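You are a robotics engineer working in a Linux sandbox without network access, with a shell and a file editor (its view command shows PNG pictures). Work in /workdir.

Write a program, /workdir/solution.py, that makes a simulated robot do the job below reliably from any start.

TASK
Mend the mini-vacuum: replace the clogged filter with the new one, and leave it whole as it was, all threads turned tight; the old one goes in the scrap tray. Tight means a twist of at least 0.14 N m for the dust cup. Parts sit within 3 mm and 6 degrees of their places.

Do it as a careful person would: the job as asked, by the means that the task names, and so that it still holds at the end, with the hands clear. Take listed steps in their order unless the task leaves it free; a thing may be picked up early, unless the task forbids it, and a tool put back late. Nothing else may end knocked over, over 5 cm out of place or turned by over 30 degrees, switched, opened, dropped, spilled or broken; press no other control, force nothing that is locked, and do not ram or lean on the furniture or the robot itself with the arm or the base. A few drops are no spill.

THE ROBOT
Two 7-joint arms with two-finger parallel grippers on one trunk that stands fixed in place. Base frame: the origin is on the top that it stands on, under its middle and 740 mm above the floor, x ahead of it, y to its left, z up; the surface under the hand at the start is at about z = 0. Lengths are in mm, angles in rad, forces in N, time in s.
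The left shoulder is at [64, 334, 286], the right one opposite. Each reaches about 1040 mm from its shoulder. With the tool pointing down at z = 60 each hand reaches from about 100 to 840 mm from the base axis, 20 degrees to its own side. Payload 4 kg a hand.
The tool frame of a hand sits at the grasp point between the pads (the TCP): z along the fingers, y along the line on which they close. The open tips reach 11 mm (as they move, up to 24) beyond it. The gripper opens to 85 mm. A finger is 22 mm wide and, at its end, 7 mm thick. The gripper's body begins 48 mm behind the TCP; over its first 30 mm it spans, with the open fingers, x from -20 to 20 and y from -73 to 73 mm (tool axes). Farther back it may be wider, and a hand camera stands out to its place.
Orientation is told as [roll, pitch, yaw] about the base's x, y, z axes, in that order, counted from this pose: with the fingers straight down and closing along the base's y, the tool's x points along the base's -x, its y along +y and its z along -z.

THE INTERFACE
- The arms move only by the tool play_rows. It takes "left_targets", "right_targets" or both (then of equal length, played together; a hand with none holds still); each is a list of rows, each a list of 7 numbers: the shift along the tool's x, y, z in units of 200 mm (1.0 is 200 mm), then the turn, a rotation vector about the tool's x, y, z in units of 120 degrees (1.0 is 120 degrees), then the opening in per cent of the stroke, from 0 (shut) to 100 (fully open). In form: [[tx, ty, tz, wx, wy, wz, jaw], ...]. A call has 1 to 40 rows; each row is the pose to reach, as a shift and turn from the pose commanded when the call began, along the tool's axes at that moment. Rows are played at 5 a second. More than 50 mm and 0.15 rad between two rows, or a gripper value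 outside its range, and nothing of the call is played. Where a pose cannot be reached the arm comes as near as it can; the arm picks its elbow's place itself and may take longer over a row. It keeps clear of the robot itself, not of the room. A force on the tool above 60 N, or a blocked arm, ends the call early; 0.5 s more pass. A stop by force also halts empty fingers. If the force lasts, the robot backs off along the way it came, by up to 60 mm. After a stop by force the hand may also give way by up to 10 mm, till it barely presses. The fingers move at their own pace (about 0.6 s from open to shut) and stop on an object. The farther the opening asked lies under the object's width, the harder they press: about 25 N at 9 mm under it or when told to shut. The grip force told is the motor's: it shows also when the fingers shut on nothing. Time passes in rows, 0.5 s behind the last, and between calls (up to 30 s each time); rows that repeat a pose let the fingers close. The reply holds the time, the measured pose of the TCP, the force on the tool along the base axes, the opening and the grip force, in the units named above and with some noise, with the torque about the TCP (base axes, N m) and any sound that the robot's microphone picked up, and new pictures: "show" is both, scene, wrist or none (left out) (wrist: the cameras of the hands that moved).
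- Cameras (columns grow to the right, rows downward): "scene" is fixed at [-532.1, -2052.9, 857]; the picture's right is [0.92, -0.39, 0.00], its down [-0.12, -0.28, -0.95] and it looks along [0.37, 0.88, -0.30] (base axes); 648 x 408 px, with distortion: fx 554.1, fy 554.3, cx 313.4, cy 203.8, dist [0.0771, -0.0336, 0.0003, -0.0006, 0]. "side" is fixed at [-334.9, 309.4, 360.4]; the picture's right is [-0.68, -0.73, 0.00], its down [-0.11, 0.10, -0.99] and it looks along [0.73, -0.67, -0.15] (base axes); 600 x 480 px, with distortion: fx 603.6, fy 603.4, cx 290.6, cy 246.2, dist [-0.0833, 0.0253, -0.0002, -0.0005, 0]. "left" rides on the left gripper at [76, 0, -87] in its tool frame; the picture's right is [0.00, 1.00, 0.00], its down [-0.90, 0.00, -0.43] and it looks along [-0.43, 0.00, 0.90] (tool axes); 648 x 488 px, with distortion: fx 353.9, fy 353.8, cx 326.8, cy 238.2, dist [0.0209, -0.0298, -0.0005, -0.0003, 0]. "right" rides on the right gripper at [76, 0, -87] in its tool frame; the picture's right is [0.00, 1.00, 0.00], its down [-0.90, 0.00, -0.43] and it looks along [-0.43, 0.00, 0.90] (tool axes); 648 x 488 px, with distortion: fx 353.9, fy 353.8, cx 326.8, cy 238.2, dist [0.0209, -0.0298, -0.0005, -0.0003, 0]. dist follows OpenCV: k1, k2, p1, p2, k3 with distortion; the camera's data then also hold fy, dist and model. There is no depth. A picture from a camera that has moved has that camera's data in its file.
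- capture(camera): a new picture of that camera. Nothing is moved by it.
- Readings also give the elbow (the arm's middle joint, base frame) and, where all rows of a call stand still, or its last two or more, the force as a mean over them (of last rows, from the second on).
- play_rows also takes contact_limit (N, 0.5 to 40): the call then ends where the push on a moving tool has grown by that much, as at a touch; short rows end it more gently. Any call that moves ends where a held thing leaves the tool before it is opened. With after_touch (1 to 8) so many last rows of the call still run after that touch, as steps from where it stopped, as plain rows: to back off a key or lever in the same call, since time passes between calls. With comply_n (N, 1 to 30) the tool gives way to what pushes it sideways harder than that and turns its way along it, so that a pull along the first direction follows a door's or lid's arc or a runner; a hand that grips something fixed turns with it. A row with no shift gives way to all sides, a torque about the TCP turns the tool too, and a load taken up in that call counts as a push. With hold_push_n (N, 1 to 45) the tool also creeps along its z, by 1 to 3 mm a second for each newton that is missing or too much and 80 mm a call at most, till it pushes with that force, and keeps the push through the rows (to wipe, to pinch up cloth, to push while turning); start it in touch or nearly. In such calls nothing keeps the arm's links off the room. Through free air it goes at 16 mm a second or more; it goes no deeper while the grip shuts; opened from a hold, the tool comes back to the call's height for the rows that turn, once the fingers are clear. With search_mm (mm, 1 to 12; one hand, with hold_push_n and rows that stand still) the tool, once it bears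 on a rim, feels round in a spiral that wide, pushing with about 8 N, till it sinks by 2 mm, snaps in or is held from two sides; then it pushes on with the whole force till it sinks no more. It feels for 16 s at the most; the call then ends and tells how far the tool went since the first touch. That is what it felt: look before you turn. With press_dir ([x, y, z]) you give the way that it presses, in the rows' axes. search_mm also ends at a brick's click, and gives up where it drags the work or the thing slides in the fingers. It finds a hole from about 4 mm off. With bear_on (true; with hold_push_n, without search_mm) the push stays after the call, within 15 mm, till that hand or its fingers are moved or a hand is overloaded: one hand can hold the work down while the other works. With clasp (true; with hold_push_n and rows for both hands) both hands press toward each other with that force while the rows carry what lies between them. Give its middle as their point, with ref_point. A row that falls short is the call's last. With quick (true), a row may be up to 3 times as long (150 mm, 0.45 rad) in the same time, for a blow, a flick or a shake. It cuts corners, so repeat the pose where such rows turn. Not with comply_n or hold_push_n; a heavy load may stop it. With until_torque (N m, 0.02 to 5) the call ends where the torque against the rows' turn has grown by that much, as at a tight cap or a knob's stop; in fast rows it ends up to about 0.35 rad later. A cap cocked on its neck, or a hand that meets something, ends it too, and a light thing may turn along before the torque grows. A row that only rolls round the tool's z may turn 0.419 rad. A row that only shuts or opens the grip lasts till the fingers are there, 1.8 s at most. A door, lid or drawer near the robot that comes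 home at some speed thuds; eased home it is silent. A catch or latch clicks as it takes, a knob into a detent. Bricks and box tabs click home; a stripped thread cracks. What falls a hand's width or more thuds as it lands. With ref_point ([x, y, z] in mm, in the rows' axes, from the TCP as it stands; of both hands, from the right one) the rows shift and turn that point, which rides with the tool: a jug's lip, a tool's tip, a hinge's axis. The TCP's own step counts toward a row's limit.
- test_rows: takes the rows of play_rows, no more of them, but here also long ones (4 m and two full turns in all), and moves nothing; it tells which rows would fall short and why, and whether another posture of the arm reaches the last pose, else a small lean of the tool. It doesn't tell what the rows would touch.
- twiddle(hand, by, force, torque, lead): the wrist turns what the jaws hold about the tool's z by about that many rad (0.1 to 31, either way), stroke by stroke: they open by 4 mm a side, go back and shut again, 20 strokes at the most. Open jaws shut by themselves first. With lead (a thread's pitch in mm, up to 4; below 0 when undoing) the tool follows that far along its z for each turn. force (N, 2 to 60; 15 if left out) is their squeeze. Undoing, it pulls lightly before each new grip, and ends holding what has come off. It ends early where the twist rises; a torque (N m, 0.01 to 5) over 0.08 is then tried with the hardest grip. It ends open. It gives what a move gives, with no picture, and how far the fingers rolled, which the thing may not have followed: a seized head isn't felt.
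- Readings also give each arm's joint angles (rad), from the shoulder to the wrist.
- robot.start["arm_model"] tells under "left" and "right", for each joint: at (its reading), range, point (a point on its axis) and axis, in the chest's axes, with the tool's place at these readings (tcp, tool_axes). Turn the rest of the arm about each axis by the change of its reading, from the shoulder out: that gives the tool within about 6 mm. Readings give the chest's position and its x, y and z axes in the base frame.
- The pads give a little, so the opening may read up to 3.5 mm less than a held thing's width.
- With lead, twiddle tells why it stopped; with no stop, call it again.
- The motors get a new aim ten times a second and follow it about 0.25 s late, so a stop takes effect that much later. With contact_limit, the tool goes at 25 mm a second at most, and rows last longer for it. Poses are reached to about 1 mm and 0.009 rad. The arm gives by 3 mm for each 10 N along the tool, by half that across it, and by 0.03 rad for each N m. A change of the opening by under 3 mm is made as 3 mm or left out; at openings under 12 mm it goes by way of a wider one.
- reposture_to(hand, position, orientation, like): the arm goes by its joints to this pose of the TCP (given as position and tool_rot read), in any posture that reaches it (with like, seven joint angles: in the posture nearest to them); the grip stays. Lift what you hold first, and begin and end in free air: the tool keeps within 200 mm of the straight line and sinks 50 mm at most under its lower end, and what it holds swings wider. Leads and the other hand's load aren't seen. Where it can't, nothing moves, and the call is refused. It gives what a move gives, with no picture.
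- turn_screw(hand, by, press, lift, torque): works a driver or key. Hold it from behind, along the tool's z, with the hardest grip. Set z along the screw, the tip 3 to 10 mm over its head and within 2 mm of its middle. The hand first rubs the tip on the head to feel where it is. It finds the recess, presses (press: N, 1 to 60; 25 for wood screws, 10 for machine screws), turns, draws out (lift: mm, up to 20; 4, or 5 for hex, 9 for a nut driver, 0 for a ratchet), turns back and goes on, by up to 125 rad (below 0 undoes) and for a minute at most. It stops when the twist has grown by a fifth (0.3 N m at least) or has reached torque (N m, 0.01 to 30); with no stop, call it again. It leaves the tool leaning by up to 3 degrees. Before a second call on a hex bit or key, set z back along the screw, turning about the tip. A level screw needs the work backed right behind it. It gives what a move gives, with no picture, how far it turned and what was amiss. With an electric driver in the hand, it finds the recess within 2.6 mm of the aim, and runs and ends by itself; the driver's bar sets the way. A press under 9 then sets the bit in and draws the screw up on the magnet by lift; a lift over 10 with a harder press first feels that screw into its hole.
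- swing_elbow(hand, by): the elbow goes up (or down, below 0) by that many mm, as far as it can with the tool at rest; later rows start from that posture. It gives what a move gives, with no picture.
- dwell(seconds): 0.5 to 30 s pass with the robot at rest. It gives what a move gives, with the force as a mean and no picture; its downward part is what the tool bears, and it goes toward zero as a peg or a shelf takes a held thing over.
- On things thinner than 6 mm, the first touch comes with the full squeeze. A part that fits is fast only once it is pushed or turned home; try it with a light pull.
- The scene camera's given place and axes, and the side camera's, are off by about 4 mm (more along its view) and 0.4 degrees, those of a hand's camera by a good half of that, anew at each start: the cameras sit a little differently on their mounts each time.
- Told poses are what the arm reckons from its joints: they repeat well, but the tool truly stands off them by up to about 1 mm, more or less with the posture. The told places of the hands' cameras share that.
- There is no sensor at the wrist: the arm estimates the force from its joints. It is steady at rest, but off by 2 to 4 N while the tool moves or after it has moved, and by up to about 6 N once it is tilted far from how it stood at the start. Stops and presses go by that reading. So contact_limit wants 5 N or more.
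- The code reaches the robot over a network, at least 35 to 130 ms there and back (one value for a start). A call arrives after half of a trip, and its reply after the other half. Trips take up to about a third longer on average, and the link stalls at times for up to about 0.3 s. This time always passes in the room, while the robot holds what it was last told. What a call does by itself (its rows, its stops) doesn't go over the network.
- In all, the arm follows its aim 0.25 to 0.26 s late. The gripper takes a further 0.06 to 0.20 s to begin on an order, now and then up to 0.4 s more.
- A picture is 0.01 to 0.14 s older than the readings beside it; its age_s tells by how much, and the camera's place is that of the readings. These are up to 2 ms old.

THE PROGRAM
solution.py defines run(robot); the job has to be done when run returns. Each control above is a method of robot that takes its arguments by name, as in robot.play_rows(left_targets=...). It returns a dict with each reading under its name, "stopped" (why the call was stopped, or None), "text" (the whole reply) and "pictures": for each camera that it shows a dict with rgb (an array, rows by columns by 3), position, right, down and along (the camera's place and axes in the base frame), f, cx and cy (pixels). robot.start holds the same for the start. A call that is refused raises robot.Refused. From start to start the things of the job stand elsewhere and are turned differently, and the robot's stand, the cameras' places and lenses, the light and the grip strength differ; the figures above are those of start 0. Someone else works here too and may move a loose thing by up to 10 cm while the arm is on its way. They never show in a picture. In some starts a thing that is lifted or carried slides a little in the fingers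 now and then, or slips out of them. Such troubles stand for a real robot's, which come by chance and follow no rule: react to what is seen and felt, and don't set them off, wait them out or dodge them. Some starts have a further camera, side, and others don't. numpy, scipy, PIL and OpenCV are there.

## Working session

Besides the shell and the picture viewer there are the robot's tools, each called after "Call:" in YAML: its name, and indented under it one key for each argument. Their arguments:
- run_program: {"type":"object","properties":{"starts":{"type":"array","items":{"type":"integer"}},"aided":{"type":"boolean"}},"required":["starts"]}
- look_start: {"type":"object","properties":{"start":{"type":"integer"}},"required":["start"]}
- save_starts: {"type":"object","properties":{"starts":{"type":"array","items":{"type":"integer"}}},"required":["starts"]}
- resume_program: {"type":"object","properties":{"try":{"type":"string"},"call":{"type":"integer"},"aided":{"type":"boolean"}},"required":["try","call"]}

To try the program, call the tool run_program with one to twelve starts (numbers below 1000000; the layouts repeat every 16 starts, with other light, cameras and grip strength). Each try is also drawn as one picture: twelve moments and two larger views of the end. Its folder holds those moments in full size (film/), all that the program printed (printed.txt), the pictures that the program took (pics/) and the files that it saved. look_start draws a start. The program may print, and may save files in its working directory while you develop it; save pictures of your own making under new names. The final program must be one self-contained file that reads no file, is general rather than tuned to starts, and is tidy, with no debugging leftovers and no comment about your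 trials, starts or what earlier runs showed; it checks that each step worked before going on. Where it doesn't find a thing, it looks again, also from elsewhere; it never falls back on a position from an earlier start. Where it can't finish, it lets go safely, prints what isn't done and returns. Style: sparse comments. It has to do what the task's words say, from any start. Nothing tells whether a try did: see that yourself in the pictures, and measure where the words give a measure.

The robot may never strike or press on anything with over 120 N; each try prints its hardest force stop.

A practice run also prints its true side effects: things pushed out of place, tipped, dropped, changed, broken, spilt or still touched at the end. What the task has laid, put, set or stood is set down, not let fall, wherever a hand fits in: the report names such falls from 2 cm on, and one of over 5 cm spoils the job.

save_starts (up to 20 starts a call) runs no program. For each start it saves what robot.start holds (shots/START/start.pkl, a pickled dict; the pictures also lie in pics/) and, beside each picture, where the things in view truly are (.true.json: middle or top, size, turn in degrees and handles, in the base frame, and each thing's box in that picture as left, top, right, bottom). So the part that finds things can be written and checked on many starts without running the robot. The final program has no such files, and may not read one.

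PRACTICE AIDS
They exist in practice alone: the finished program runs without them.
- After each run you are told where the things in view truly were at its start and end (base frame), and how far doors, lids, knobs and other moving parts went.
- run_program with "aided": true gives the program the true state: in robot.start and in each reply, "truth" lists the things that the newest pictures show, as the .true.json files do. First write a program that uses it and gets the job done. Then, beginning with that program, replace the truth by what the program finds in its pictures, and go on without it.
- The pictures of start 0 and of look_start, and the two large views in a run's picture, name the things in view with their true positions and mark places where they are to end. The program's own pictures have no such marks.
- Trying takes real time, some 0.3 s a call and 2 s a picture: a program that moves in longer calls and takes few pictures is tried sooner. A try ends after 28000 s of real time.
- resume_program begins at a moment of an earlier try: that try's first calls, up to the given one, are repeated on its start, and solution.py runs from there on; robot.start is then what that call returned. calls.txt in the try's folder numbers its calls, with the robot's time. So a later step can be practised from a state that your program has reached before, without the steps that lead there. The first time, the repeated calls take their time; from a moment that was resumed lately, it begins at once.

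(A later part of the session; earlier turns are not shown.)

```bash
cd /workdir && cat src/core.py
```

```text
"""Replace the filter of the mini-vacuum.

The left hand keeps the motor unit from spinning, the right hand does the rest and looks with its camera.
A pose is (x, y, z, yaw, tilt): the jaws always close level, and a positive tilt swings the fingers toward yaw.
"""
from contextlib import suppress
from dataclasses import dataclass
from itertools import product

import cv2
import numpy as np
from scipy.optimize import least_squares
from scipy.spatial.transform import Rotation

DEG = np.pi / 180
UP = np.array([0.0, 0.0, 1.0])
LEVEL = np.eye(3)[:2]
DOWNWARD = np.diag([-1.0, 1.0, -1.0])
UPPER_ARM, FOREARM, WRIST = 421.0, 314.0, 309.5
GATE = 85.0


class Trouble(Exception):
    """A step did not work."""


class NoWay(Trouble):
    """The hand cannot get there."""


class Stranded(Trouble):
    """Trying again would not help."""


def wrap(angle):
    return (angle + np.pi) % (2 * np.pi) - np.pi


def unit(v):
    return v / np.maximum(np.linalg.norm(v, axis=-1, keepdims=True), 1e-9)


def dot(a, b):
    return (a * b).sum(-1)


def level(angles):
    return np.stack([np.cos(angles), np.sin(angles), 0 * angles], -1)


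def axes(pose):
    """Tool axes of poses, as columns."""
    c, s = np.cos(pose[..., 3]), np.sin(pose[..., 3])
    ct, st = np.cos(pose[..., 4]), np.sin(pose[..., 4])
    return np.stack([np.stack([-ct * c, -ct * s, -st], -1), np.stack([-s, c, 0 * s], -1),
                     np.stack([st * c, st * s, -ct], -1)], -1)


def shifted(pose, by):
    return pose + np.r_[by, 0, 0]


def raised(pose, by):
    return shifted(pose, by * UP)


def cylinder(foot, radius, height, axis=UP):
    def distance(p):
        along = (p - foot) @ axis
        out = np.sqrt(np.maximum(dot(p - foot, p - foot) - along ** 2, 0))
        return np.maximum(out - radius, np.maximum(along - height, -along))
    return distance


def block(middle, size, yaw=0.0, ramp=False, hollow=False):
    """A box on the table; a ramp rises along its x, a hollow one is only its walls."""
    c, s = np.cos(yaw), np.sin(yaw)

    def distance(p):
        dx, dy = p[..., 0] - middle[0], p[..., 1] - middle[1]
        x, y = c * dx + s * dy, c * dy - s * dx
        side = np.maximum(abs(x) - size[0] / 2, abs(y) - size[1] / 2)
        gap = np.maximum(np.maximum(side, -side - 4) if hollow else side, p[..., 2] - size[2])
        if ramp:
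            gap = np.maximum(gap, (p[..., 2] * size[0] - (x + size[0] / 2) * size[2]) / np.hypot(size[0], size[2]))
        return gap
    return distance


def balls(centres, radii):
    def distance(p):
        square = dot(p, p)[..., None] - 2 * p @ centres.T + dot(centres, centres)
        return (np.sqrt(np.maximum(square, 0)) - radii).min(-1)
    return distance


def fingertip(opening):
    return np.interp(opening, [0, 26, 56, 70, 85], [24, 23.5, 21, 17, 11])


def hand_balls(opening):
    """The gripper with its camera and wrist as balls (x, y, z, radius) in the tool frame."""
    half, tip = opening / 2, fingertip(opening)
    shape = [(0, 0, -85, 37), (50, 0, -102, 20), (-38, 0, -100, 25), (58, 0, -150, 26)]
    shape += [(x, 0, z, 16) for x in (73, 90) for z in (-91, -106)]
    shape += [(0, 0, z, 38) for z in (-115, -145, -175)] + [(0, 0, z, 44) for z in (-215, -260, -305)]
    for side in (-1, 1):
        shape += [(x, side * (half + 6), tip - back, 7.5) for x in (-5, 5) for back in (7, 18, 29)]
        shape += [(0, side * (half + 14), tip - 47, 19), (0, side * (half / 2 + 36), tip - 72, 19),
                  (0, side * (half / 4 + 45), -80, 19), (56, side * 23, -150, 26), (22, side * 23, -150, 26)]
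    return np.array(shape, float)


class Hand:
    """One arm: its readings, its reach and its moves."""

    def __init__(self, robot, side):
        self.robot, self.side = robot, side
        start = robot.start
        base = np.array(start["arm_model"][side]["point"][0]) + start["chest position"]
        self.shoulder = np.array([base[0], base[1], start["chest position"][2]])
        self.read(start)
        self.jaw = self.opening

    def read(self, reply, aim=None):
        """Take in a reply; aim is the pose commanded, if the call got there."""
        position = np.array(reply[self.side + "_position"], float)
        self.rotation = Rotation.from_euler("xyz", reply[self.side + "_tool_rot"]).as_matrix() @ DOWNWARD
        _, y, z = self.rotation.T
        yaw = np.arctan2(-y[0], y[1])
        self.pose = self.unwound(np.r_[position, yaw, np.arctan2(z[0] * np.cos(yaw) + z[1] * np.sin(yaw), -z[2])])
        self.opening, self.joints = reply[self.side + "_opening"], reply[self.side + "_joint angles"]
        self.aim = self.pose.copy() if aim is None else aim.copy()
        self.aim_rotation = self.rotation if aim is None else axes(aim)

    def posture(self, pose):
        """Elbow, wrist and the wrist's three angles, with the elbow up."""
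        tool = axes(pose)
        wrist = pose[..., :3] - WRIST * tool[..., 2]
        reach = wrist - self.shoulder
        span = np.linalg.norm(reach, axis=-1)
        out = unit(reach * [1, 1, 0])
        rise = np.arcsin(reach[..., 2] / span) + np.arccos(
            np.clip((UPPER_ARM ** 2 + span ** 2 - FOREARM ** 2) / (2 * UPPER_ARM * span), -1, 1))
        elbow = self.shoulder + UPPER_ARM * (np.cos(rise)[..., None] * out + np.sin(rise)[..., None] * UP)
        fore, elbow_axis = unit(wrist - elbow), np.cross(UP, out)
        hinge = unit(np.cross(fore, tool[..., 2]) + 0.02 * elbow_axis)
        bent_over = pose[..., 4] < -1 if self.side == "left" else dot(hinge, elbow_axis) < 0
        hinge = hinge * np.where(bent_over, -1, 1)[..., None]
        swivel = np.arccos(np.clip(dot(hinge, elbow_axis), -1, 1))
        bend = np.arccos(np.clip(dot(fore, tool[..., 2]), -1, 1))
        roll = np.arctan2(dot(np.cross(hinge, tool[..., 1]), tool[..., 2]), -dot(hinge, tool[..., 1]))
        rough = pose[..., 3] - np.arctan2(out[..., 1], out[..., 0]) - np.pi
        return elbow, wrist, swivel, bend, rough + wrap(roll - rough)

    def unwound(self, poses):
        """The same poses with the yaw that the last joint reaches them at."""
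        poses = np.array(poses, float)
        roll = self.posture(poses)[4]
        poses[..., 3] += wrap(roll) - roll
        return poses

    def strain(self, poses):
        """How awkward poses are for the arm; infinite where it cannot take them."""
        _, wrist, swivel, bend, roll = self.posture(poses)
        span = np.linalg.norm(wrist - self.shoulder, axis=-1)
        cost = 0.1 * roll ** 2 + np.maximum(abs(roll) - 2, 0) * 3 + np.maximum(285 - span, 0) / 25
        if self.side == "right":
            cost += swivel ** 2 * np.where(bend < 0.6, 2, 0.5)
        return np.where((span > 254) & (span < 715) & (bend < 1.95) & (abs(roll) < 2.85), cost, np.inf)

    def body(self, poses, opening, load=None):
        """Centres and radii of the balls that make up forearm, hand and load."""
        shape = hand_balls(opening)
        if load is not None:
            shape = np.vstack([shape, load])
        centres = poses[..., None, :3] + shape[:, :3] @ np.swapaxes(axes(poses), -1, -2)
        elbow, wrist = self.posture(poses)[:2]
        links = [wrist + (elbow - wrist) * share for share in (0.2, 0.4, 0.6, 0.8, 1.0)]
        return np.concatenate([centres, np.stack(links, -2)], -2), np.r_[shape[:, 3], [48] * len(links)]

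    def rows(self, poses, jaw):
        turns = Rotation.from_matrix(self.aim_rotation.T @ axes(poses)).as_rotvec()
        for before, turn in zip(turns, turns[1:]):
            if np.linalg.norm(turn - before) > np.pi:
                turn -= 2 * np.pi * unit(turn)
        shifts = (poses[:, :3] - self.aim[:3]) @ self.aim_rotation / 200
        return np.c_[shifts, turns / (120 * DEG), np.full(len(poses), min(jaw / 0.85, 100))].tolist()

    def holds(self):
        return self.opening > 8

    def play(self, poses, jaw=None, **options):
        """Play poses as rows; returns why they were cut short, or None."""
        self.jaw = self.jaw if jaw is None else jaw
        while len(poses):
            batch = poses[:40]
            reply = self.robot.play_rows(**{self.side + "_targets": self.rows(batch, self.jaw)}, **options)
            stop = reply["stopped"] or ("out of reach" if "out of reach" in reply["text"] else None)
            self.read(reply, None if stop or "hold_push_n" in options else batch[-1])
            if stop and not ("left the tool" in stop and self.holds()):
                return stop
            done = np.linalg.norm((batch - self.pose) * [1, 1, 1, 200, 200], axis=1).argmin() + 1 if stop else 40
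            poses = poses[done:]
        return None

    def move(self, *stops, step=30.0, turn=0.13, rest=0, **options):
        """Go straight from stop to stop."""
        poses = []
        for a, b in zip((self.aim,) + stops, stops):
            count = int(max(1, np.ceil(np.linalg.norm((b - a)[:3]) / step), np.ceil(np.hypot(*(b - a)[3:]) / turn)))
            poses += list(np.linspace(a, b, count + 1)[1:])
        return self.play(np.array(poses + [stops[-1]] * rest), **options)

    def reckon(self):
        """In free air the reading tells what is commanded, which is not known well after a stop or a push."""
        shift = self.pose - self.aim
        turn = Rotation.from_matrix(self.aim_rotation.T @ self.rotation).as_rotvec()
        self.aim = self.aim + shift * np.clip(np.linalg.norm(shift[:3]) / 2, 0.3, 1)
        turn *= np.clip(np.linalg.norm(turn) / 0.02, 0.3, 1)
        self.aim_rotation = self.aim_rotation @ Rotation.from_rotvec(turn).as_matrix()

    def trim(self, pose):
        """In free air, take out the error that is left at a pose."""
        if np.linalg.norm(self.pose[:3] - pose[:3]) > 0.8:
            self.reckon()
            self.move(pose, rest=1)

    def grip(self, jaw):
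        self.play(self.aim[None], jaw)
        return self.opening

    def call(self, name, **arguments):
        reply = getattr(self.robot, name)(hand=self.side, **arguments)
        self.read(reply)
        return reply

    def reposture(self, pose, like):
        turn = Rotation.from_matrix(axes(pose) @ DOWNWARD).as_euler("xyz")
        self.call("reposture_to", position=pose[:3].tolist(), orientation=turn.tolist(), like=like)

    def can_follow(self, poses):
        some = poses[np.unique(np.linspace(0, len(poses) - 1, 40).round().astype(int))]
        reply = self.robot.test_rows(**{self.side + "_targets": self.rows(some, self.jaw)})
        return "fall short" not in reply["text"]

    def line(self, a, b):
        """Poses from a to b, swinging round the arm's own base."""
        ends = np.array([a, b], float)
        reach = ends[:, :2] - self.shoulder[:2]
        ends[:, 0], ends[:, 1] = np.hypot(*reach.T), np.arctan2(reach[:, 1], reach[:, 0])
        change = ends[1] - ends[0]
        length = np.linalg.norm([change[0], change[1] * ends[:, 0].max(), change[2]])
        count = int(max(1, np.ceil(length / 28), np.ceil(np.hypot(*change[3:]) / 0.13)))
        poses = ends[0] + np.arange(1, count + 1)[:, None] / count * change
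        poses[:, :2] = self.shoulder[:2] + poses[:, :1] * np.c_[np.cos(poses[:, 1]), np.sin(poses[:, 1])]
        return poses


def clearance(hand, poses, opening, solids, load=None, floor=-3.0):
    """Least distance from the arm at each pose to the solids and to a floor."""
    centres, radii = hand.body(poses, opening, load)
    least = (centres[..., 2] - radii).min(-1) - floor
    for solid in solids:
        least = np.minimum(least, (solid(centres) - radii).min(-1))
    return least


def routes(hand, goal, solids, load=None):
    """Clear ways for the hand to a pose, low and short ones first."""
    start = hand.aim
    opening = max(hand.jaw, hand.opening)
    at_ends = clearance(hand, np.array([start, goal]), opening, solids, load) - 1.5
    ways = [[]] if np.linalg.norm((goal - start)[:2]) < 80 or min(start[2], goal[2]) > 190 else []
    for height in (190, 230, 270, 320, 370, 420):
        ups = []
        for end in (start, goal):
            rise, back = max(height - end[2], 0), -axes(end)[:, 2]
            ups.append([raised(end, rise)] + ([shifted(end, back * rise / back[2])] if 0.4 < back[2] < 0.99 else []))
        ways += [[a, b] for a in ups[0] for b in ups[1]]
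    dice = np.random.default_rng(0)
    for count in range(300):
        via = (start + goal) / 2 + dice.normal(size=5) * [90, 90, 0, 0.6, 0.2]
        via[2] = dice.uniform(250, 450)
        lift = dice.uniform(0, 1, 2) * np.maximum(via[2] - [start[2], goal[2]], 0)
        turning = [np.r_[via[:3], end[3], 0] for end in (start, goal)] if count % 2 else [via]
        ways.append([raised(start, lift[0]), *turning, raised(goal, lift[1])])
    for margin in (25, 12):
        for way in ways:
            stops = [start] + way + [goal]
            poses = np.vstack([hand.line(a, b) for a, b in zip(stops, stops[1:]) if abs(a - b).max() > 1e-6] or [goal])
            away = [np.linalg.norm(poses[:, :3] - end[:3], axis=1) for end in (start, goal)]
            need = np.minimum(margin, np.minimum(at_ends[0] + away[0] / 8, at_ends[1] + away[1] / 8))
            if np.isfinite(hand.strain(poses[away[0] > 20])).all() and (
                    clearance(hand, poses, opening, solids, load) >= need).all():
                yield poses
```

```bash
cd /workdir && cat src/sight.py; cat src/dev.py; cat tools/mkdrop.sh
```

```text
# Hue as log(r/g) and log(b/g) with its leeway, then the range of brightness; the bare table is (0, 0) and 1.
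COLOURS = {
    "table": ((0, 0), 0.04, 0.4, 9),
    "white": ((-0.03, 0.07), 0.04, 0.3, 9),
    "pale": ((-0.02, 0.05), 0.045, 0.3, 9),
    "grey": ((-0.04, 0.09), 0.09, 0, 9),
    "dark": ((-0.05, 0.11), 0.13, 0, 0.52),
    "tan": ((0.05, -0.05), 0.05, 0.2, 0.95),
    "brown": ((0.11, -0.1), 0.15, 0, 0.4),
    "orange": ((0.54, -0.47), (0.2, 0.36), 0, 9),
    "blue": ((-0.54, 0.6), 0.3, 0, 9),
    "red": ((0.8, 0), 0.3, 0, 9),
}


def camera_axes(picture):
    return np.array([picture[key] for key in ("right", "down", "along")], float).T


def table_colour(pictures):
    pixels = np.vstack([cv2.blur(p["rgb"], (3, 3))[:300:4, ::4].reshape(-1, 3) for p in pictures]) + 1.0
    hue = np.log(pixels[:, ::2] / pixels[:, 1:2])
    keep = (abs(hue) < 0.35).all(1) & (pixels[:, 1] > np.percentile(pixels[:, 1], 40))
    for leeway in (0.06, 0.03):
        keep &= (abs(hue - np.median(hue[keep], 0)) < leeway).all(1)
    return np.median(pixels[keep], 0)


def sample(image, pixels):
    flat = pixels.reshape(-1, pixels.shape[-2], 2).astype(np.float32)
    return cv2.remap(image, flat, None, cv2.INTER_LINEAR).reshape(pixels.shape[:-1] + image.shape[2:])


class View:
    """A picture from a hand's camera, with maps of its edges and colours."""

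    def __init__(self, picture, mount, tcp, opening):
        self.picture, self.mount, self.tcp, self.opening, self.maps = picture, mount, tcp, opening, {}
        self.told = camera_axes(picture)
        self.tool = self.told @ mount[1].T
        self.correct(np.zeros(6))

    def correct(self, error):
        """Place the camera by the hand's own reading, corrected by a shift and a turn in the camera's axes."""
        self.eye = self.tcp + self.tool @ self.mount[0] + self.told @ error[:3]
        self.frame = self.told @ Rotation.from_rotvec(error[3:]).as_matrix()

    def project(self, points):
        p = self.picture
        local = (points - self.eye) @ self.frame
        x, y = np.moveaxis(np.clip(local[..., :2] / np.maximum(local[..., 2:], 1), -1.3, 1.3), -1, 0)
        k1, k2, p1, p2, k3 = p["dist"]
        square = x * x + y * y
        gain = 1 + square * (k1 + square * (k2 + square * k3))
        return np.stack([p["f"] * (x * gain + 2 * p1 * x * y + p2 * (square + 2 * x * x)) + p["cx"],
                         p["fy"] * (y * gain + 2 * p2 * x * y + p1 * (square + 2 * y * y)) + p["cy"]], -1)

    def develop(self, white):
        image = self.picture["rgb"].astype(np.float32) / white.astype(np.float32)
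        light = np.log(image + 0.25)
        grey = light.mean(-1)
        tensor = 0
        for channel, blur in ((grey, 0.9), (1.5 * (light[..., 0] - grey), 1.3), (1.5 * (light[..., 2] - grey), 1.3)):
            dy, dx = np.gradient(cv2.GaussianBlur(channel, (0, 0), blur))
            tensor = tensor + np.dstack([dx * dx - dy * dy, 2 * dx * dy, dx * dx + dy * dy])
        self.edges = tensor[..., :2] / (cv2.dilate(tensor[..., 2], np.ones((5, 5))) + 0.013 ** 2)[..., None]
        smooth = cv2.GaussianBlur(image, (0, 0), 1.2) + 0.01
        self.hue, self.brightness = np.log(smooth[..., ::2] / smooth[..., 1:2]), smooth[..., 1]
        self.clear = self.beside_fingers()

    def beside_fingers(self):
        clear = np.zeros(self.brightness.shape, np.float32)
        clear[3:-40, 3:-3] = 1
        half, tip = self.opening / 2, fingertip(self.opening)
        boxes = [(11.5, (half, half + 9), (tip - 40, tip)), (12, (half + 6, half + 15), (tip - 50, tip - 9)),
                 (20, (half + 3, half + 26), (tip - 62, tip - 38)),
                 (20, (half / 2 + 6, half / 2 + 48), (-80, tip - 56))]
        for side in (-1, 1):
            for width, ys, zs in boxes:
                corners = np.array([(x, side * y, z) for x in (-width, width) for y in ys for z in zs])
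                outline = cv2.convexHull(self.project(self.tcp + corners @ self.tool.T).round().astype(np.int32))
                cv2.fillConvexPoly(clear, outline, 0)
        return cv2.erode(clear, np.ones((3, 3)))

    def colour(self, name):
        if name not in self.maps:
            hue, leeway, least, most = COLOURS[name]
            off = np.linalg.norm((self.hue - hue) / leeway, axis=-1)
            lit = np.clip(np.minimum(self.brightness - least + 0.1, most + 0.1 - self.brightness) * 10, 0, 1)
            self.maps[name] = (lit / (1 + off ** 6)).astype(np.float32)
        return self.maps[name]

    def soft_edges(self, blur):
        if blur and blur not in self.maps:
            self.maps[blur] = cv2.GaussianBlur(self.edges, (0, 0), blur) * float(np.hypot(1, blur))
        return self.maps[blur] if blur else self.edges


class Lathe:
    """The look of a round thing. Its profile runs from the middle of the top round the outside; each row gives
    a ring's radius, height and weight as an edge, then the colour and outline weight of the face after it."""

    def __init__(self, *profile, squash=1.0):
        self.stretch = np.array([1, squash, 1])
        corners = np.array([row[:2] for row in profile], float)
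        run = np.diff(corners, axis=0)
        normals = unit(np.c_[-run[:, 1], run[:, 0]])
        rings, outlines, patches = [], [], []
        for i, (radius, height, weight, colour, outline) in enumerate(profile):
            before, after = normals[max(i - 1, 0)], normals[min(i, len(normals) - 1)]
            if weight:
                rings += [(radius, height, angle, weight, *before, *after) for angle in np.arange(-174, 180, 12) * DEG]
            if outline:
                count = int(np.clip(np.linalg.norm(run[i]) / 6, 1, 6))
                outlines += [(*(corners[i] + run[i] * (k + 0.5) / count), side, outline, *after)
                             for k in range(count) for side in (-1, 1)]
            if colour:
                patches += [(*(corners[i] + run[i] * share), angle, list(COLOURS).index(colour), *after)
                            for share in (0.3, 0.75) for angle in np.arange(-160, 180, 40) * DEG]
        self.rings, self.outlines, self.patches = (np.array(rows, float).T for rows in (rings, outlines, patches))

    def seen_from(self, feet, ups, eye):
        """The eye's place beside each placement, a map into the base frame, and how squarely faces are seen."""
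        rise = dot(eye - feet, ups)[:, None]
        toward = eye - feet - rise * ups
        out = np.linalg.norm(toward, axis=1)[:, None] + 1e-6
        frames = np.stack([unit(toward), np.cross(ups, unit(toward)), ups], 1)

        def place(x, y, z):
            return np.stack(np.broadcast_arrays(x, y, z + 0 * out), -1) * self.stretch @ frames

        def facing(r, h, angle, nr, nh):
            return (nr * (out * np.cos(angle) - r) + nh * (rise - h)) / np.hypot(out, rise - h)

        return out, rise, place, facing

    def edges(self, feet, ups, eye):
        """For each placement: points on its edges, their directions and their weights."""
        out, rise, place, facing = self.seen_from(feet, ups, eye)
        r, h, angle, weight, *normals = self.rings
        front = np.maximum(facing(r, h, angle, *normals[:2]), facing(r, h, angle, *normals[2:]))
        rings = (place(r * np.cos(angle), r * np.sin(angle), h), place(-np.sin(angle), np.cos(angle), 0),
                 weight * np.clip(front * 12, 0, 1))
        r, h, side, weight, nr, nh = self.outlines
        cos = (r - nh / nr * (rise - h)) / out
        sin = side * np.sqrt(np.maximum(1 - cos ** 2, 0))
        outlines = place(r * cos, r * sin, h), place(nh * cos, nh * sin, -nr), weight * (abs(cos) < 0.9)
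        points, tangents, weights = (np.hstack(pair) for pair in zip(rings, outlines))
        return feet[:, None] + points, tangents, weights

    def spots(self, feet, ups, eye):
        """For each placement: points on its faces, their colours and their weights."""
        _, _, place, facing = self.seen_from(feet, ups, eye)
        r, h, angle, colour, nr, nh = self.patches
        # An end face that looks sideways takes its hue from the table.
        trust = np.where(abs(nh) > 0.9, np.clip(2 * nh * ups[:, 2:], 0.2, 1), 1)
        return (feet[:, None] + place(r * np.cos(angle), r * np.sin(angle), h), colour.astype(int),
                trust * np.clip(facing(r, h, angle, nr, nh) * 3 - 0.2, 0, 1))


class TrayLook:
    """The rim and the inside of the scrap tray, placed by its middle and the direction of its long side."""

    def edges(self, feet, ways, eye):
        steps = np.linspace(-0.85, 0.85, 12)
        rim = np.array([(60 * s, 50 * side, 30, 1, 0, 0) for s in steps for side in (-1, 1)]
                       + [(60 * side, 50 * s, 30, 0, 1, 0) for s in steps for side in (-1, 1)])
        frames = np.stack([ways, np.cross(UP, ways), 0 * ways + UP], 1)
        return feet[:, None] + rim[:, :3] @ frames, rim[:, 3:] @ frames, np.ones((len(feet), len(rim)))

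    def spots(self, feet, ways, eye):
        inside = np.array([(56 * x, 46 * y, 30) for x in np.linspace(-1, 1, 5) for y in np.linspace(-1, 1, 5)])
        frames = np.stack([ways, np.cross(UP, ways), 0 * ways + UP], 1)
        return feet[:, None] + inside @ frames, np.full(25, list(COLOURS).index("red")), np.ones((len(feet), 25))


def in_sight(view, points, pixels, screens):
    """Whether points are free of the fingers and, going by the first placement, of the screening solids."""
    seen = sample(view.clear, pixels)
    if screens:
        rays = points[0, :, None] + unit(view.eye - points[0])[:, None] * np.arange(3, 150, 4)[:, None]
        seen *= np.min([screen(rays) for screen in screens], (0, 2)) > 0
    return seen


def edge_match(view, look, feet, ups, blur, screens):
    """How well the edges of placements agree with a picture, and the share of them that is in sight."""
    points, tangents, weights = look.edges(feet, ups, view.eye)
    pixels = view.project(points)
    dx, dy = np.moveaxis(unit(view.project(points + 0.5 * tangents) - pixels), -1, 0)
    edge = sample(view.soft_edges(blur), pixels)
    seen = weights * in_sight(view, points, pixels, screens)
    along = edge[..., 0] * (dy * dy - dx * dx) - 2 * edge[..., 1] * dx * dy
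    return dot(seen, along) / (seen.sum(1) + 2), seen.sum(1) / weights.sum(1)


def colour_match(view, look, feet, ups, screens=()):
    points, colours, weights = look.spots(feet, ups, view.eye)
    pixels = view.project(points)
    seen = weights * in_sight(view, points, pixels, screens)
    agree = sum(dot(seen[:, colours == c], sample(view.colour(list(COLOURS)[c]), pixels[:, colours == c]))
                for c in set(colours))
    return agree / (seen.sum(1) + 0.5)


def best_views(scores):
    """Of several views, the worst third may have had something in the way."""
    return np.sort(scores, 0)[-((2 * len(scores) + 2) // 3):].mean(0)


def likeness(views, look, feet, ups, blur=0, screens=()):
    """One score for each placement: 0.6 or more for a true match, under 0.4 for chance."""
    scores = []
    for view in views:
        edges, share = edge_match(view, look, feet, ups, blur, screens)
        colours = colour_match(view, look, feet, ups, screens)
        scores.append((edges + 0.15) * (colours + 0.3) * np.minimum(share / 0.3, 1))
    return best_views(scores)


def fit(views, look, foot, up, shifts, turns=(), pivot=None, screens=()):
    """The best placement near a guess, within about these shifts and these turns round a pivot; and its score."""
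    ways = np.vstack([np.c_[shifts, np.zeros((len(shifts), 3))]] + [np.r_[0, 0, 0, turn] for turn in turns])
    pivot = foot if pivot is None else pivot
    reach = np.linalg.norm(shifts, axis=1).max() * views[0].picture["f"] / np.linalg.norm(views[0].eye - foot)
    dice, count = np.random.default_rng(1), 100 * len(ways)
    elite, scatter = np.zeros((1, len(ways))), np.eye(len(ways)) * 0.6
    while True:
        parents = elite[(dice.random(count) ** 2 * len(elite)).astype(int)]
        tries = np.vstack([elite, parents + dice.normal(size=parents.shape) @ scatter])
        moves = tries @ ways
        turned = Rotation.from_rotvec(moves[:, 3:])
        feet, ups = pivot + turned.apply(foot - pivot) + moves[:, :3], turned.apply(up)
        gap = reach / count ** (1 / len(ways))
        scores = likeness(views, look, feet, ups, 3 if gap > 6 else 1.5 if gap > 2.5 else 0, screens)
        order = np.argsort(0.02 * dot(tries, tries) - scores)
        if reach < 0.8:
            return feet[order[0]], ups[order[0]], scores[order[0]]
        elite = tries[order[:count // 16]]
        variance = 0.1 * scatter.T @ scatter + 0.25 * np.cov(elite.T)
        scatter, reach = np.linalg.cholesky(variance).T, reach * 0.55


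def across(axis):
    """Two directions square to an axis and to each other."""
    return np.linalg.svd(axis[None])[2][1:]


def search(views, look, feet, ups, middle=0.0, screens=(), free=False):
    """The best of many placements, refined on its level or freely; middle is where along its axis the thing turns."""
    ups = np.broadcast_to(ups, feet.shape)
    batches = np.array_split(np.arange(len(feet)), len(feet) // 4000 + 1)
    hues = np.concatenate([best_views([colour_match(view, look, feet[i], ups[i]) for view in views]) for i in batches])
    keep = np.argsort(-hues)[:4000]
    keep = keep[hues[keep] > 0.25]
    found = [(None, None, 0.0)]
    if len(keep):
        feet, ups = feet[keep], ups[keep]
        scores = likeness(views, look, feet, ups, 1.5)
        for _ in range(3 if free else 8):
            best = np.argmax(scores)
            if scores[best] < 0.4 * found[-1][2] or scores[best] <= 0:
                break
            turns = 0.2 * across(ups[best]) if free else [0.15 * UP] if abs(ups[best, 2]) < 0.9 else []
            found.append(fit(views, look, feet[best], ups[best], 5 * np.eye(3)[:2 + free], turns,
                             feet[best] + middle * ups[best], screens))
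            found.sort(key=lambda placement: placement[2])
            scores[(np.linalg.norm(feet - feet[best], axis=1) < 12) & (ups @ ups[best] > 0.9)] = 0
    return found[-1]


# ---------------- dev shim
import json as _json, time as _time, traceback as _tb, sys as _sys, os as _os
DROPS=False
_f1=lambda v:' '.join(f'{x:.1f}' for x in v); _f2=lambda v:' '.join(f'{x:.2f}' for x in v)
class _Log:
    def __init__(s, robot):
        s._r=robot; s.start=robot.start; s.Refused=robot.Refused; s.n=0; s.shots={}; s.was={}; s.t=0; s.job=None; s.drop=None; s.takes=0
    def __getattr__(s, name):
        f=getattr(s._r,name)
        def g(**kw):
            who=[]; fr=_sys._getframe(1)
            while fr is not None and len(who)<12:
                if fr.f_code.co_name not in('play','move','call','g','w','run','shot','look','<listcomp>','<lambda>','can_follow','<module>','_run') and fr.f_code.co_filename==_sys._getframe(0).f_code.co_filename: who.append(fr.f_code.co_name)
                fr=fr.f_back
            who='<'.join(who[:2])
            if s.drop and name=='play_rows' and 'right_targets' in kw and s.job.held and s.job.held.name.startswith(s.drop[0][0]) and s.takes>=s.drop[0][1] and who.startswith(s.drop[0][2]):
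                rows=kw['right_targets']; k=max(1,int(len(rows)*s.drop[0][3])); s.drop.pop(0); print('INJECTED drop at row',k,'of',len(rows),who)
                f(right_targets=[r[:6]+[r[6] if i<k-1 else 100] for i,r in enumerate(rows[:k+1])]); s.n+=2
                r=f(right_targets=[[0,0,0,0,0,0,rows[0][6]]]*2); r['stopped']='the held thing left the tool' if rows[0][6]==0 else None
            else:
                try: r=f(**kw)
                except s.Refused as e:
                    print(f'REFUSED {name} {who}: {e}'); raise
                s.n+=1
            if name=='capture':
                s.shots[s.n]={'who':who,'truth':r.get('truth'),'cam':kw['camera'],'reply':s.last,'error':list(s.job.eyes.error)}
                ch=[]
                for t in r.get('truth') or []:
                    if 'centre' not in t: continue
                    o=s.was.get(t['name']); s.was[t['name']]=t
                    if o is not None and (np.abs(np.subtract(o['centre'],t['centre'])).max()>1.5 or abs(o['tilt']-t['tilt'])>1) and 'cloth' not in t['name'] and ('nozzle' not in t['name'] or t['tilt']>3):
                        ch.append(f"{t['name']} {[int(x) for x in t['centre']]} y{t['yaw']:.0f} t{t['tilt']}")
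                print(f'{s.n} PIC#{len(s.shots)-1} {who}', '; '.join(ch))
            elif name=='test_rows':
                if 'fall short' in r['text']: print(f"{s.n} test {who}: {r['text'][:200]}")
            else:
                h=kw.get('hand') or ('left' if 'left_targets' in kw else 'right'); s.t=r['t']
                s.last={k:v for k,v in r.items() if k.startswith(('left_','right_'))}
                if name=='twiddle': print('   keys',[k for k in r if not k.startswith(('left_','right_'))])
                extra=[x for x in r['text'].split('\n') if not x.startswith(('left_','right_','chest','t:')) and 'joints allow' not in x]
                print(f"{s.n} t{r['t']:.0f} {h[0].upper()} {'' if name=='play_rows' else name} {who} p[{_f1(r[h+'_position'])}] r[{_f2(r[h+'_tool_rot'])}] F[{_f1(r[h+'_ft_force'])}] o{r[h+'_opening']} ff{r[h+'_finger_force']} q7 {r[h+'_joint angles'][6]:.1f}", *[x.replace('the force on the tool changed by as much as was asked','TOUCH').split('; the commanded pose')[0] for x in extra])
            return r
        return g
_L=None; _scores=[]
def _spy(owner,name,after):
    f=owner[name] if isinstance(owner,dict) else getattr(owner,name)
    def w(*a,**k):
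        n=len(_scores); r=None
        try: r=f(*a,**k); return r
        finally:
            try: after(a,r,_scores[n:])
            except Exception as e: print('   spy',name,repr(e))
    owner.__setitem__(name,w) if isinstance(owner,dict) else setattr(owner,name,w)
def _err(p):
    t=_L.was.get(p.name)
    if p.foot is None: return 'none'
    o=f'{p.place} at[{_f1(p.foot)}]'+(f' ax[{_f2(p.axis)}]' if p.axis[2]<.9999 else '')
    if t is None: return o
    return o+f" err[{_f1(p.foot+p.axis*(50 if p.nozzle else p.height/2)-t['centre'])}] t{t['tilt']}"
_spy(globals(),'fit',lambda a,r,s:_scores.append(r[2]))
_spy(globals(),'search',lambda a,r,s:print('   search',len(a[2]),f'{r[2]:.2f}',r[0] is not None and _f1(r[0])+' | '+_f2(r[1])))
_spy(Eyes,'calibrate',lambda a,r,s:print(f'   calib {r:.2f}',_f1(a[0].error*[1,1,1,57.3,57.3,57.3]),_f1(a[2].foot)))
_spy(Job,'locate',lambda a,r,s:print('   locate',a[1].name,_f2(s),_err(a[1])))
_spy(Job,'find',lambda a,r,s:print('   find',a[1].name,r,_err(a[1])))
_spy(Job,'watch_held',lambda a,r,s:print('   held',a[0].held and a[0].held.name,_f2(s),f'in[{_f1(a[0].in_hand[0])}] slant{slant(a[0].in_hand)/DEG:.1f}',a[0].held and _err(a[0].held)))
_spy(Job,'sight_seat',lambda a,r,s:print('   seat',_f2(s),r and _f1(r[1]),r and _f1(r[0]-r[1])))
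for _n in('insert','slip_over'): _spy(Job,_n,lambda a,r,s:print('   insert',a[0].held and a[0].held.name,r,'off',a[0].held and _f1(a[0].right.pose[:3]+a[0].right.rotation@a[0].in_hand[0]-np.r_[a[-1],a[0].held.seat])))
_spy(Job,'lower',lambda a,r,s:print('   lower',r,'off',_f1(a[0].right.pose[:3]-a[1][:3])))
_spy(Job,'twist',lambda a,r,s:print(f'   twist {a[1]/DEG:.0f} -> {r/DEG:.0f}'))
_spy(Job,'grasp',lambda a,r,s:setattr(_L,'takes',_L.takes+1))
def _mend(s,f=Job.mend):
    try: f(s)
    except Exception: _tb.print_exc(file=_sys.stdout); raise
Job.mend=_mend
_spy(Job,'__init__',lambda a,r,s:setattr(_L,'job',a[0]))
_run=run
def run(robot):
    global _L
    _L=L=_Log(robot); t0=_time.time(); c0=_time.process_time(); out=_sys.stdout; _sys.stdout=open('log.txt','w',1); err=''
    if DROPS:
        dice=np.random.default_rng(); L.drop=DROPS(dice); print('   plan',L.drop)
    try: _run(L)
    except Exception as e:
        _tb.print_exc(file=_sys.stdout); err=repr(e)[:150]
    _json.dump(L.shots,open('shots.json','w')); _json.dump([x.tolist() for x in L.job.eyes.mount],open('mount.json','w'))
    _sys.stdout.close(); _sys.stdout=out
    said=[x.strip().replace('Trying again: ','')[:70] for x in open('log.txt') if x.startswith(('Try','Stop','Done','INJ'))]
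    print(f'calls {L.n} sim {L.t:.0f} real {_time.time()-t0:.0f} cpu {_time.process_time()-c0:.0f}',err,' | '.join(x[:5] if x[:4]=='Done' else x for x in said[-6:]))
cd /workdir; ./build.sh dev; python3 - <<'PY'
s=open('/workdir/solution.py').read()
s=s.replace("DROPS=False","""def DROPS(d):
    N=['dust','mesh','foam','clog','new','foam','mesh','dust']
    return [(N[k],k+1,'travel' if d.random()<.8 else 'rise',round(d.uniform(.2,.95),2)) for k in (int(d.integers(0,4)),int(d.integers(4,8)))]""")
open('/workdir/solution.py','w').write(s)
PY
```

```bash
cd /workdir && cat tools/ed.py && cat tools/data.py | head -40 && ls runs | tail -30 && cat tools/fake.py | head -120
```

```text
def sub(f,a,b):
    f='/workdir/src/'+f+'.py'; s=open(f).read(); assert s.count(a)==1,(f,s.count(a),a); open(f,'w').write(s.replace(a,b))
def between(f,a,b,new):
    """replace from the start of a up to (not including) b"""
    f='/workdir/src/'+f+'.py'; s=open(f).read(); assert s.count(a)==1,(f,s.count(a),a); i=s.index(a); j=s.index(b,i+1); open(f,'w').write(s[:i]+new+s[j:])
import json,glob,numpy as np,cv2,sys
sys.path.insert(0,'/workdir/tools')
from v import load,proj
def runs(*p): return sorted(sum([glob.glob(f'/workdir/runs/{a}*') for a in p],[]),key=lambda d:(d.split('_')[0],int(d.split('start')[1])))
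def shots(d):
    s=json.load(open(d+'/shots.json')); fs=[f for f in sorted(glob.glob(d+'/pics/*_right.png'),key=lambda f:int(f.split('/')[-1].split('_')[0])) if '/000_' not in f]
    out=[]
    for f,(k,v) in zip(fs,[kv for kv in s.items() if kv[1]['cam']=='right']):
        v=dict(v); v['file']=f; v['n']=int(k); v['T']={t['name']:t for t in v['truth'] or []}; out.append(v)
    return out
def foot(t): return np.r_[t['centre'][:2],t['foot_top_z'][0]]
044_start306
044_start307
044_start308
044_start309
044_start310
044_start311
045_start204
045_start246
045_start252
045_start253
045_start257
045_start263
045_start264
045_start265
045_start266
045_start267
045_start270
045_start308
046_start400
046_start401
046_start402
046_start403
046_start404
046_start405
046_start406
046_start407
046_start408
046_start409
046_start410
046_start411
"""kinematic stand-in for logic tests: python3 tools/fake.py [layouts...] ; DROP=n env: n random drops/seed"""
import sys,pickle,json,glob,numpy as np,time,traceback,os,types
from scipy.spatial.transform import Rotation as Rot
R0=np.diag([-1.,1,-1]); UP=np.array([0,0,1.])
def src(*names): return ''.join(open(f'/workdir/src/{n}.py').read() for n in names)
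m=types.ModuleType('sol'); sys.modules['sol']=m; G=m.__dict__
exec(compile(src('core','sight','parts','eyes','plan','job'),'sol','exec'),G)
def layout(i):
    T={}
    for f in glob.glob(f'/workdir/shots/{i}/pics/*.true.json'):
        for t in json.load(open(f))['things']: T[t['name']]=t
    return T['vacuum motor unit']['centre'][:2],T['new filter']['centre'][:2],T['scrap']['top'][:2]+[T['scrap']['yaw']]
DIM={'dust cup':(28,131),'mesh shroud':(21.5,60),'foam sleeve':(17.5,44),'clogged filter':(13,60),'new filter':(13,60)}
class Fake:
    class Refused(Exception): pass
    def __init__(s,i,V,F,T,drop=None,rng=None):
        s.start=pickle.load(open(f'/workdir/shots/{i}/start.pkl','rb')); s.T=np.r_[T[:2],np.radians(T[2])]; s.V=V; s.drop=drop; s.rng=rng
        s.p={h:np.array(s.start[h+'_position']) for h in('left','right')}; s.R={h:np.eye(3)@R0 for h in s.p}; s.o={h:85. for h in s.p}
        s.things={n:[np.r_[V,110. if 'filter' in n else 118.],UP] for n in DIM}; s.things['new filter'][0]=np.r_[F,0.]
        s.held=None; s.log=[]; s.n=0; s.takes=0; s.thread=3*np.pi; s.t=0
    def reply(s,text='',stopped=None):
        r={'stopped':stopped,'text':text,'t':0}
        for h in s.p: r.update({h+'_position':list(s.p[h]),h+'_tool_rot':list(Rot.from_matrix(s.R[h]@R0).as_euler('xyz')),h+'_opening':s.o[h],h+'_joint angles':[0,0,s.n%7*.15,0,0,0,0]})
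        return r
    def test_rows(s,**k): return {'text':''}
    def fall(s):
        n=s.held; r,L=DIM[n]; rng=s.rng; s.held=None; s.o['right']=0
        sol=G['bench'](s.V)+G['trunk']()+[G['cylinder'](np.array([60,-330.,0]),50,300),G['tray_solid'](s.T,True)]+[G['cylinder'](f,DIM[k][0],DIM[k][1],a) for k,(f,a) in s.things.items() if k!=n]
        while 1:
            c=np.r_[s.p['right'][:2]+rng.normal(size=2)*60,0]; u=rng.random(); z=4*(G['tray_solid'](s.T)(c)<0)
            if u<.15: f,a=c+z*UP,UP
            elif u<.3 and n!='dust cup': f,a=c+(L+z)*UP,-UP
            else: a=G['level'](np.array(rng.uniform(0,7))); f=c+(r+z)*UP-a*L/2
            P=f+np.linspace(0,L,9)[:,None]*a
            if min(x(P).min() for x in sol)>r+MARGIN and c[0]>40: break
        if abs(a[2])<.5 and rng.random()<.4:
            w=np.cross(a,UP)*rng.choice([-2,2]); real=sol[:3]+sol[9:]
            for _ in range(40):
                P=P+w
                if min(x(P).min() for x in real)<r+.5 or min(x(P).min() for x in sol)<r-3: break
                f=f+w; c=c+w
        s.things[n]=[f,a]; s.log.append(f"DROP({c[0]-s.V[0]:.0f},{c[1]-s.V[1]:.0f},{'T' if z else ''}{'up' if a[2]>.5 else 'inv' if a[2]<-.5 else int(np.degrees(np.arctan2(a[1],a[0])))})")
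    def play_rows(s,**k):
        s.n+=1
        h='left' if 'left_targets' in k else 'right'; rows=np.array(k[h+'_targets']); p,R=s.p[h],s.R[h]; lp,lR=p,R; stop=None
        assert len(rows)<=40; s.t+=.6+len(rows)*.2
        for r in rows:
            q=p+R@r[:3]*200; Q=R@Rot.from_rotvec(r[3:6]*np.radians(120)).as_matrix()
            assert np.linalg.norm(q-lp)<50 and np.linalg.norm(Rot.from_matrix(lR.T@Q).as_rotvec())<(0.15 if abs(lR[:,2]@Q[:,2]-1)>1e-6 else .419),'row too long'
            if h=='right' and s.held:
                f=q+Q@s.off; a=Q@s.ax; rr,L=DIM[s.held]; c=f+a*L/2; on=np.hypot(*(c[:2]-s.V))<10
                if s.held=='dust cup' and on and f[2]<126: s.thread=np.clip(s.thread+Rot.from_matrix(lR.T@Q).as_rotvec()[2],0,3*np.pi)
                seat={'dust cup':124-s.thread*2/np.pi,'mesh shroud':118,'foam sleeve':118}.get(s.held,110) if on else (4 if G['tray_solid'](s.T)(c*[1,1,0])<0 else 0)
                low=c[2]-L/2*abs(a[2])-rr*np.hypot(*a[:2])
                if low<seat-.5 and k.get('contact_limit'): q[2]+=seat-low; stop='touch'
                s.things[s.held]=[q+Q@s.off,a]
            lp,lR=q,Q
            if stop: break
        s.p[h],s.R[h]=lp,lR; j=rows[-1,6]*.85
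        if h=='left': s.o[h]=max(j,55) if lp[2]<110 else j
        elif s.held:
            if j>s.o[h]+2 and j>40:
                s.note('p',lp,lR); f,a=s.things[s.held]
                if .9<a[2]<.999: s.things[s.held]=[f-DIM[s.held][0]*np.hypot(*a[:2])*UP,UP]; s.log[-1]+='~'
                s.held=None; s.o[h]=j
            elif s.drop and s.takes in s.drop and s.things[s.held][0][2]>70 and np.hypot(*(lp[:2]-s.V))>20:
                s.drop.remove(s.takes)
                if s.split(): s.fall(); stop='the held thing left the tool'
        else:
            s.o[h]=j
            for n,(f,a) in s.things.items():
                r,L=DIM[n]; d=lp-f; t=d@a
                if j<2*r and 0<t<L and np.linalg.norm(d-t*a)<20:
                    s.held=n; s.off=lR.T@(f-lp); s.ax=lR.T@a; s.o[h]=2*r; s.takes+=1; s.note('t',lp,lR); s.align(lp,lR); break
        return s.reply(stopped=stop)
    def split(s): return True
    def align(s,p,R):
        if abs(s.ax[1])>.9: s.o['right']=DIM[s.held][1]; s.log[-1]+='E'; return
        assert abs(s.ax[1])<.4,'skew'
        t=-s.off@s.ax; c=(s.off+t*s.ax)*[1,0,1]; s.ax=G['unit'](s.ax*[1,0,1]); s.off=c-t*s.ax; s.things[s.held]=[p+R@s.off,R@s.ax]
    def note(s,k,p,R):
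        yaw=np.arctan2(-R[0,1],R[1,1]); tilt=np.arctan2(R[0,2]*np.cos(yaw)+R[1,2]*np.sin(yaw),-R[2,2]); V=s.V
        s.log.append(f"{k}:{s.held.split()[0][:3]}"+(f"({p[0]-V[0]:.0f},{p[1]-V[1]:.0f})" if np.hypot(*(p[:2]-V))>10 else '')+f"{np.degrees(yaw):.0f}"+(f"/{np.degrees(tilt):.0f}" if abs(tilt)>.02 else '')+('_' if abs(s.things[s.held][1][2])<.5 else ''))
    def reposture_to(s,hand,position,orientation,like): s.p[hand]=np.array(position); s.R[hand]=Rot.from_euler('xyz',orientation).as_matrix()@R0; return s.reply()
    def twiddle(s,hand,by,**k):
        rolled=3*np.pi-s.thread; s.thread=3*np.pi; s.things['dust cup'][0][2]=118; s.held=None; s.o[hand]=70
        return {**s.reply(stopped='the twist at the wrist rose to the torque asked for'),'fingers rolled':rolled}
MARGIN=float(os.environ.get('MARGIN',10))
def stub(r):
    E=G['Eyes']; J={}
    def truth(look):
        if look is G['MOTOR_LOOK']: return np.r_[r.V,0],UP
        if isinstance(look,G['TrayLook']): return np.r_[r.T[:2],0],G['level'](r.T[2])
        for p in J['job'].parts:
            if p.look is look: return r.things[p.name]
        return r.things['foam sleeve']
    def fit(views,look,foot,up,shifts,turns=(),pivot=None,screens=()):
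        f,a=truth(look)
        if look is J['job'].sleeve.look and a@up<0: f,a=f+44*a,-a
        return (f.copy(),a.copy(),.8) if np.linalg.norm(f-foot)<10 and abs(a@up)>.95 else (foot,up,.2)
    def search(views,look,feet,ups,middle=0,screens=(),free=False):
        f,a=truth(look); ups=np.broadcast_to(ups,feet.shape); c=ups@a
        ok=(np.linalg.norm(feet-f,axis=1)<12)&((abs(c) if isinstance(look,G['TrayLook']) else c)>.98)
        return (f.copy(),a.copy(),.8) if ok.any() else (None,None,0)
    G['fit'],G['search']=fit,search
    E.shot=lambda s:types.SimpleNamespace(tcp=r.p['right'],tool=r.R['right']); E.develop=lambda s,v:v; E.calibrate=lambda s,v,p:.8; E.still_bare=lambda *a:True
    E.bare=lambda s,f,rad:(f[:,1]<r.V[1]+120-rad)&(f[:,1]>r.V[1]-228+rad)
    return J
def go(i,V,F,T,drop=None,seed=0):
    r=Fake(i%16,np.array(V,float),np.array(F,float),np.array(T,float),drop,np.random.default_rng(seed)); t=time.time(); G['print']=lambda *a:r.log.append('['+' '.join(a)[14:]+']') if 'slipped' not in a[0] else 0; err=''
    J=stub(r); J['job']=G['Job'](r)
    try: J['job'].mend()
    except Exception as e: err='FAIL '+repr(e)+(traceback.format_exc() if not isinstance(e,G['Trouble']) else '')
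    return r,err,f'{i} {V} {time.time()-t:.0f}s T{r.t:.0f} '
if __name__=='__main__':
    D=int(os.environ.get('DROP',0))
    for i in map(int,sys.argv[1:] or range(16)):
        if not D: r,err,o=go(i,*layout(i)); print(o,' '.join(r.log),err,flush=True)
        for seed in range(D):
            rng=np.random.default_rng(i*100+seed); r,err,o=go(i,*layout(i),[int(rng.integers(2,10))],i*100+seed)
```

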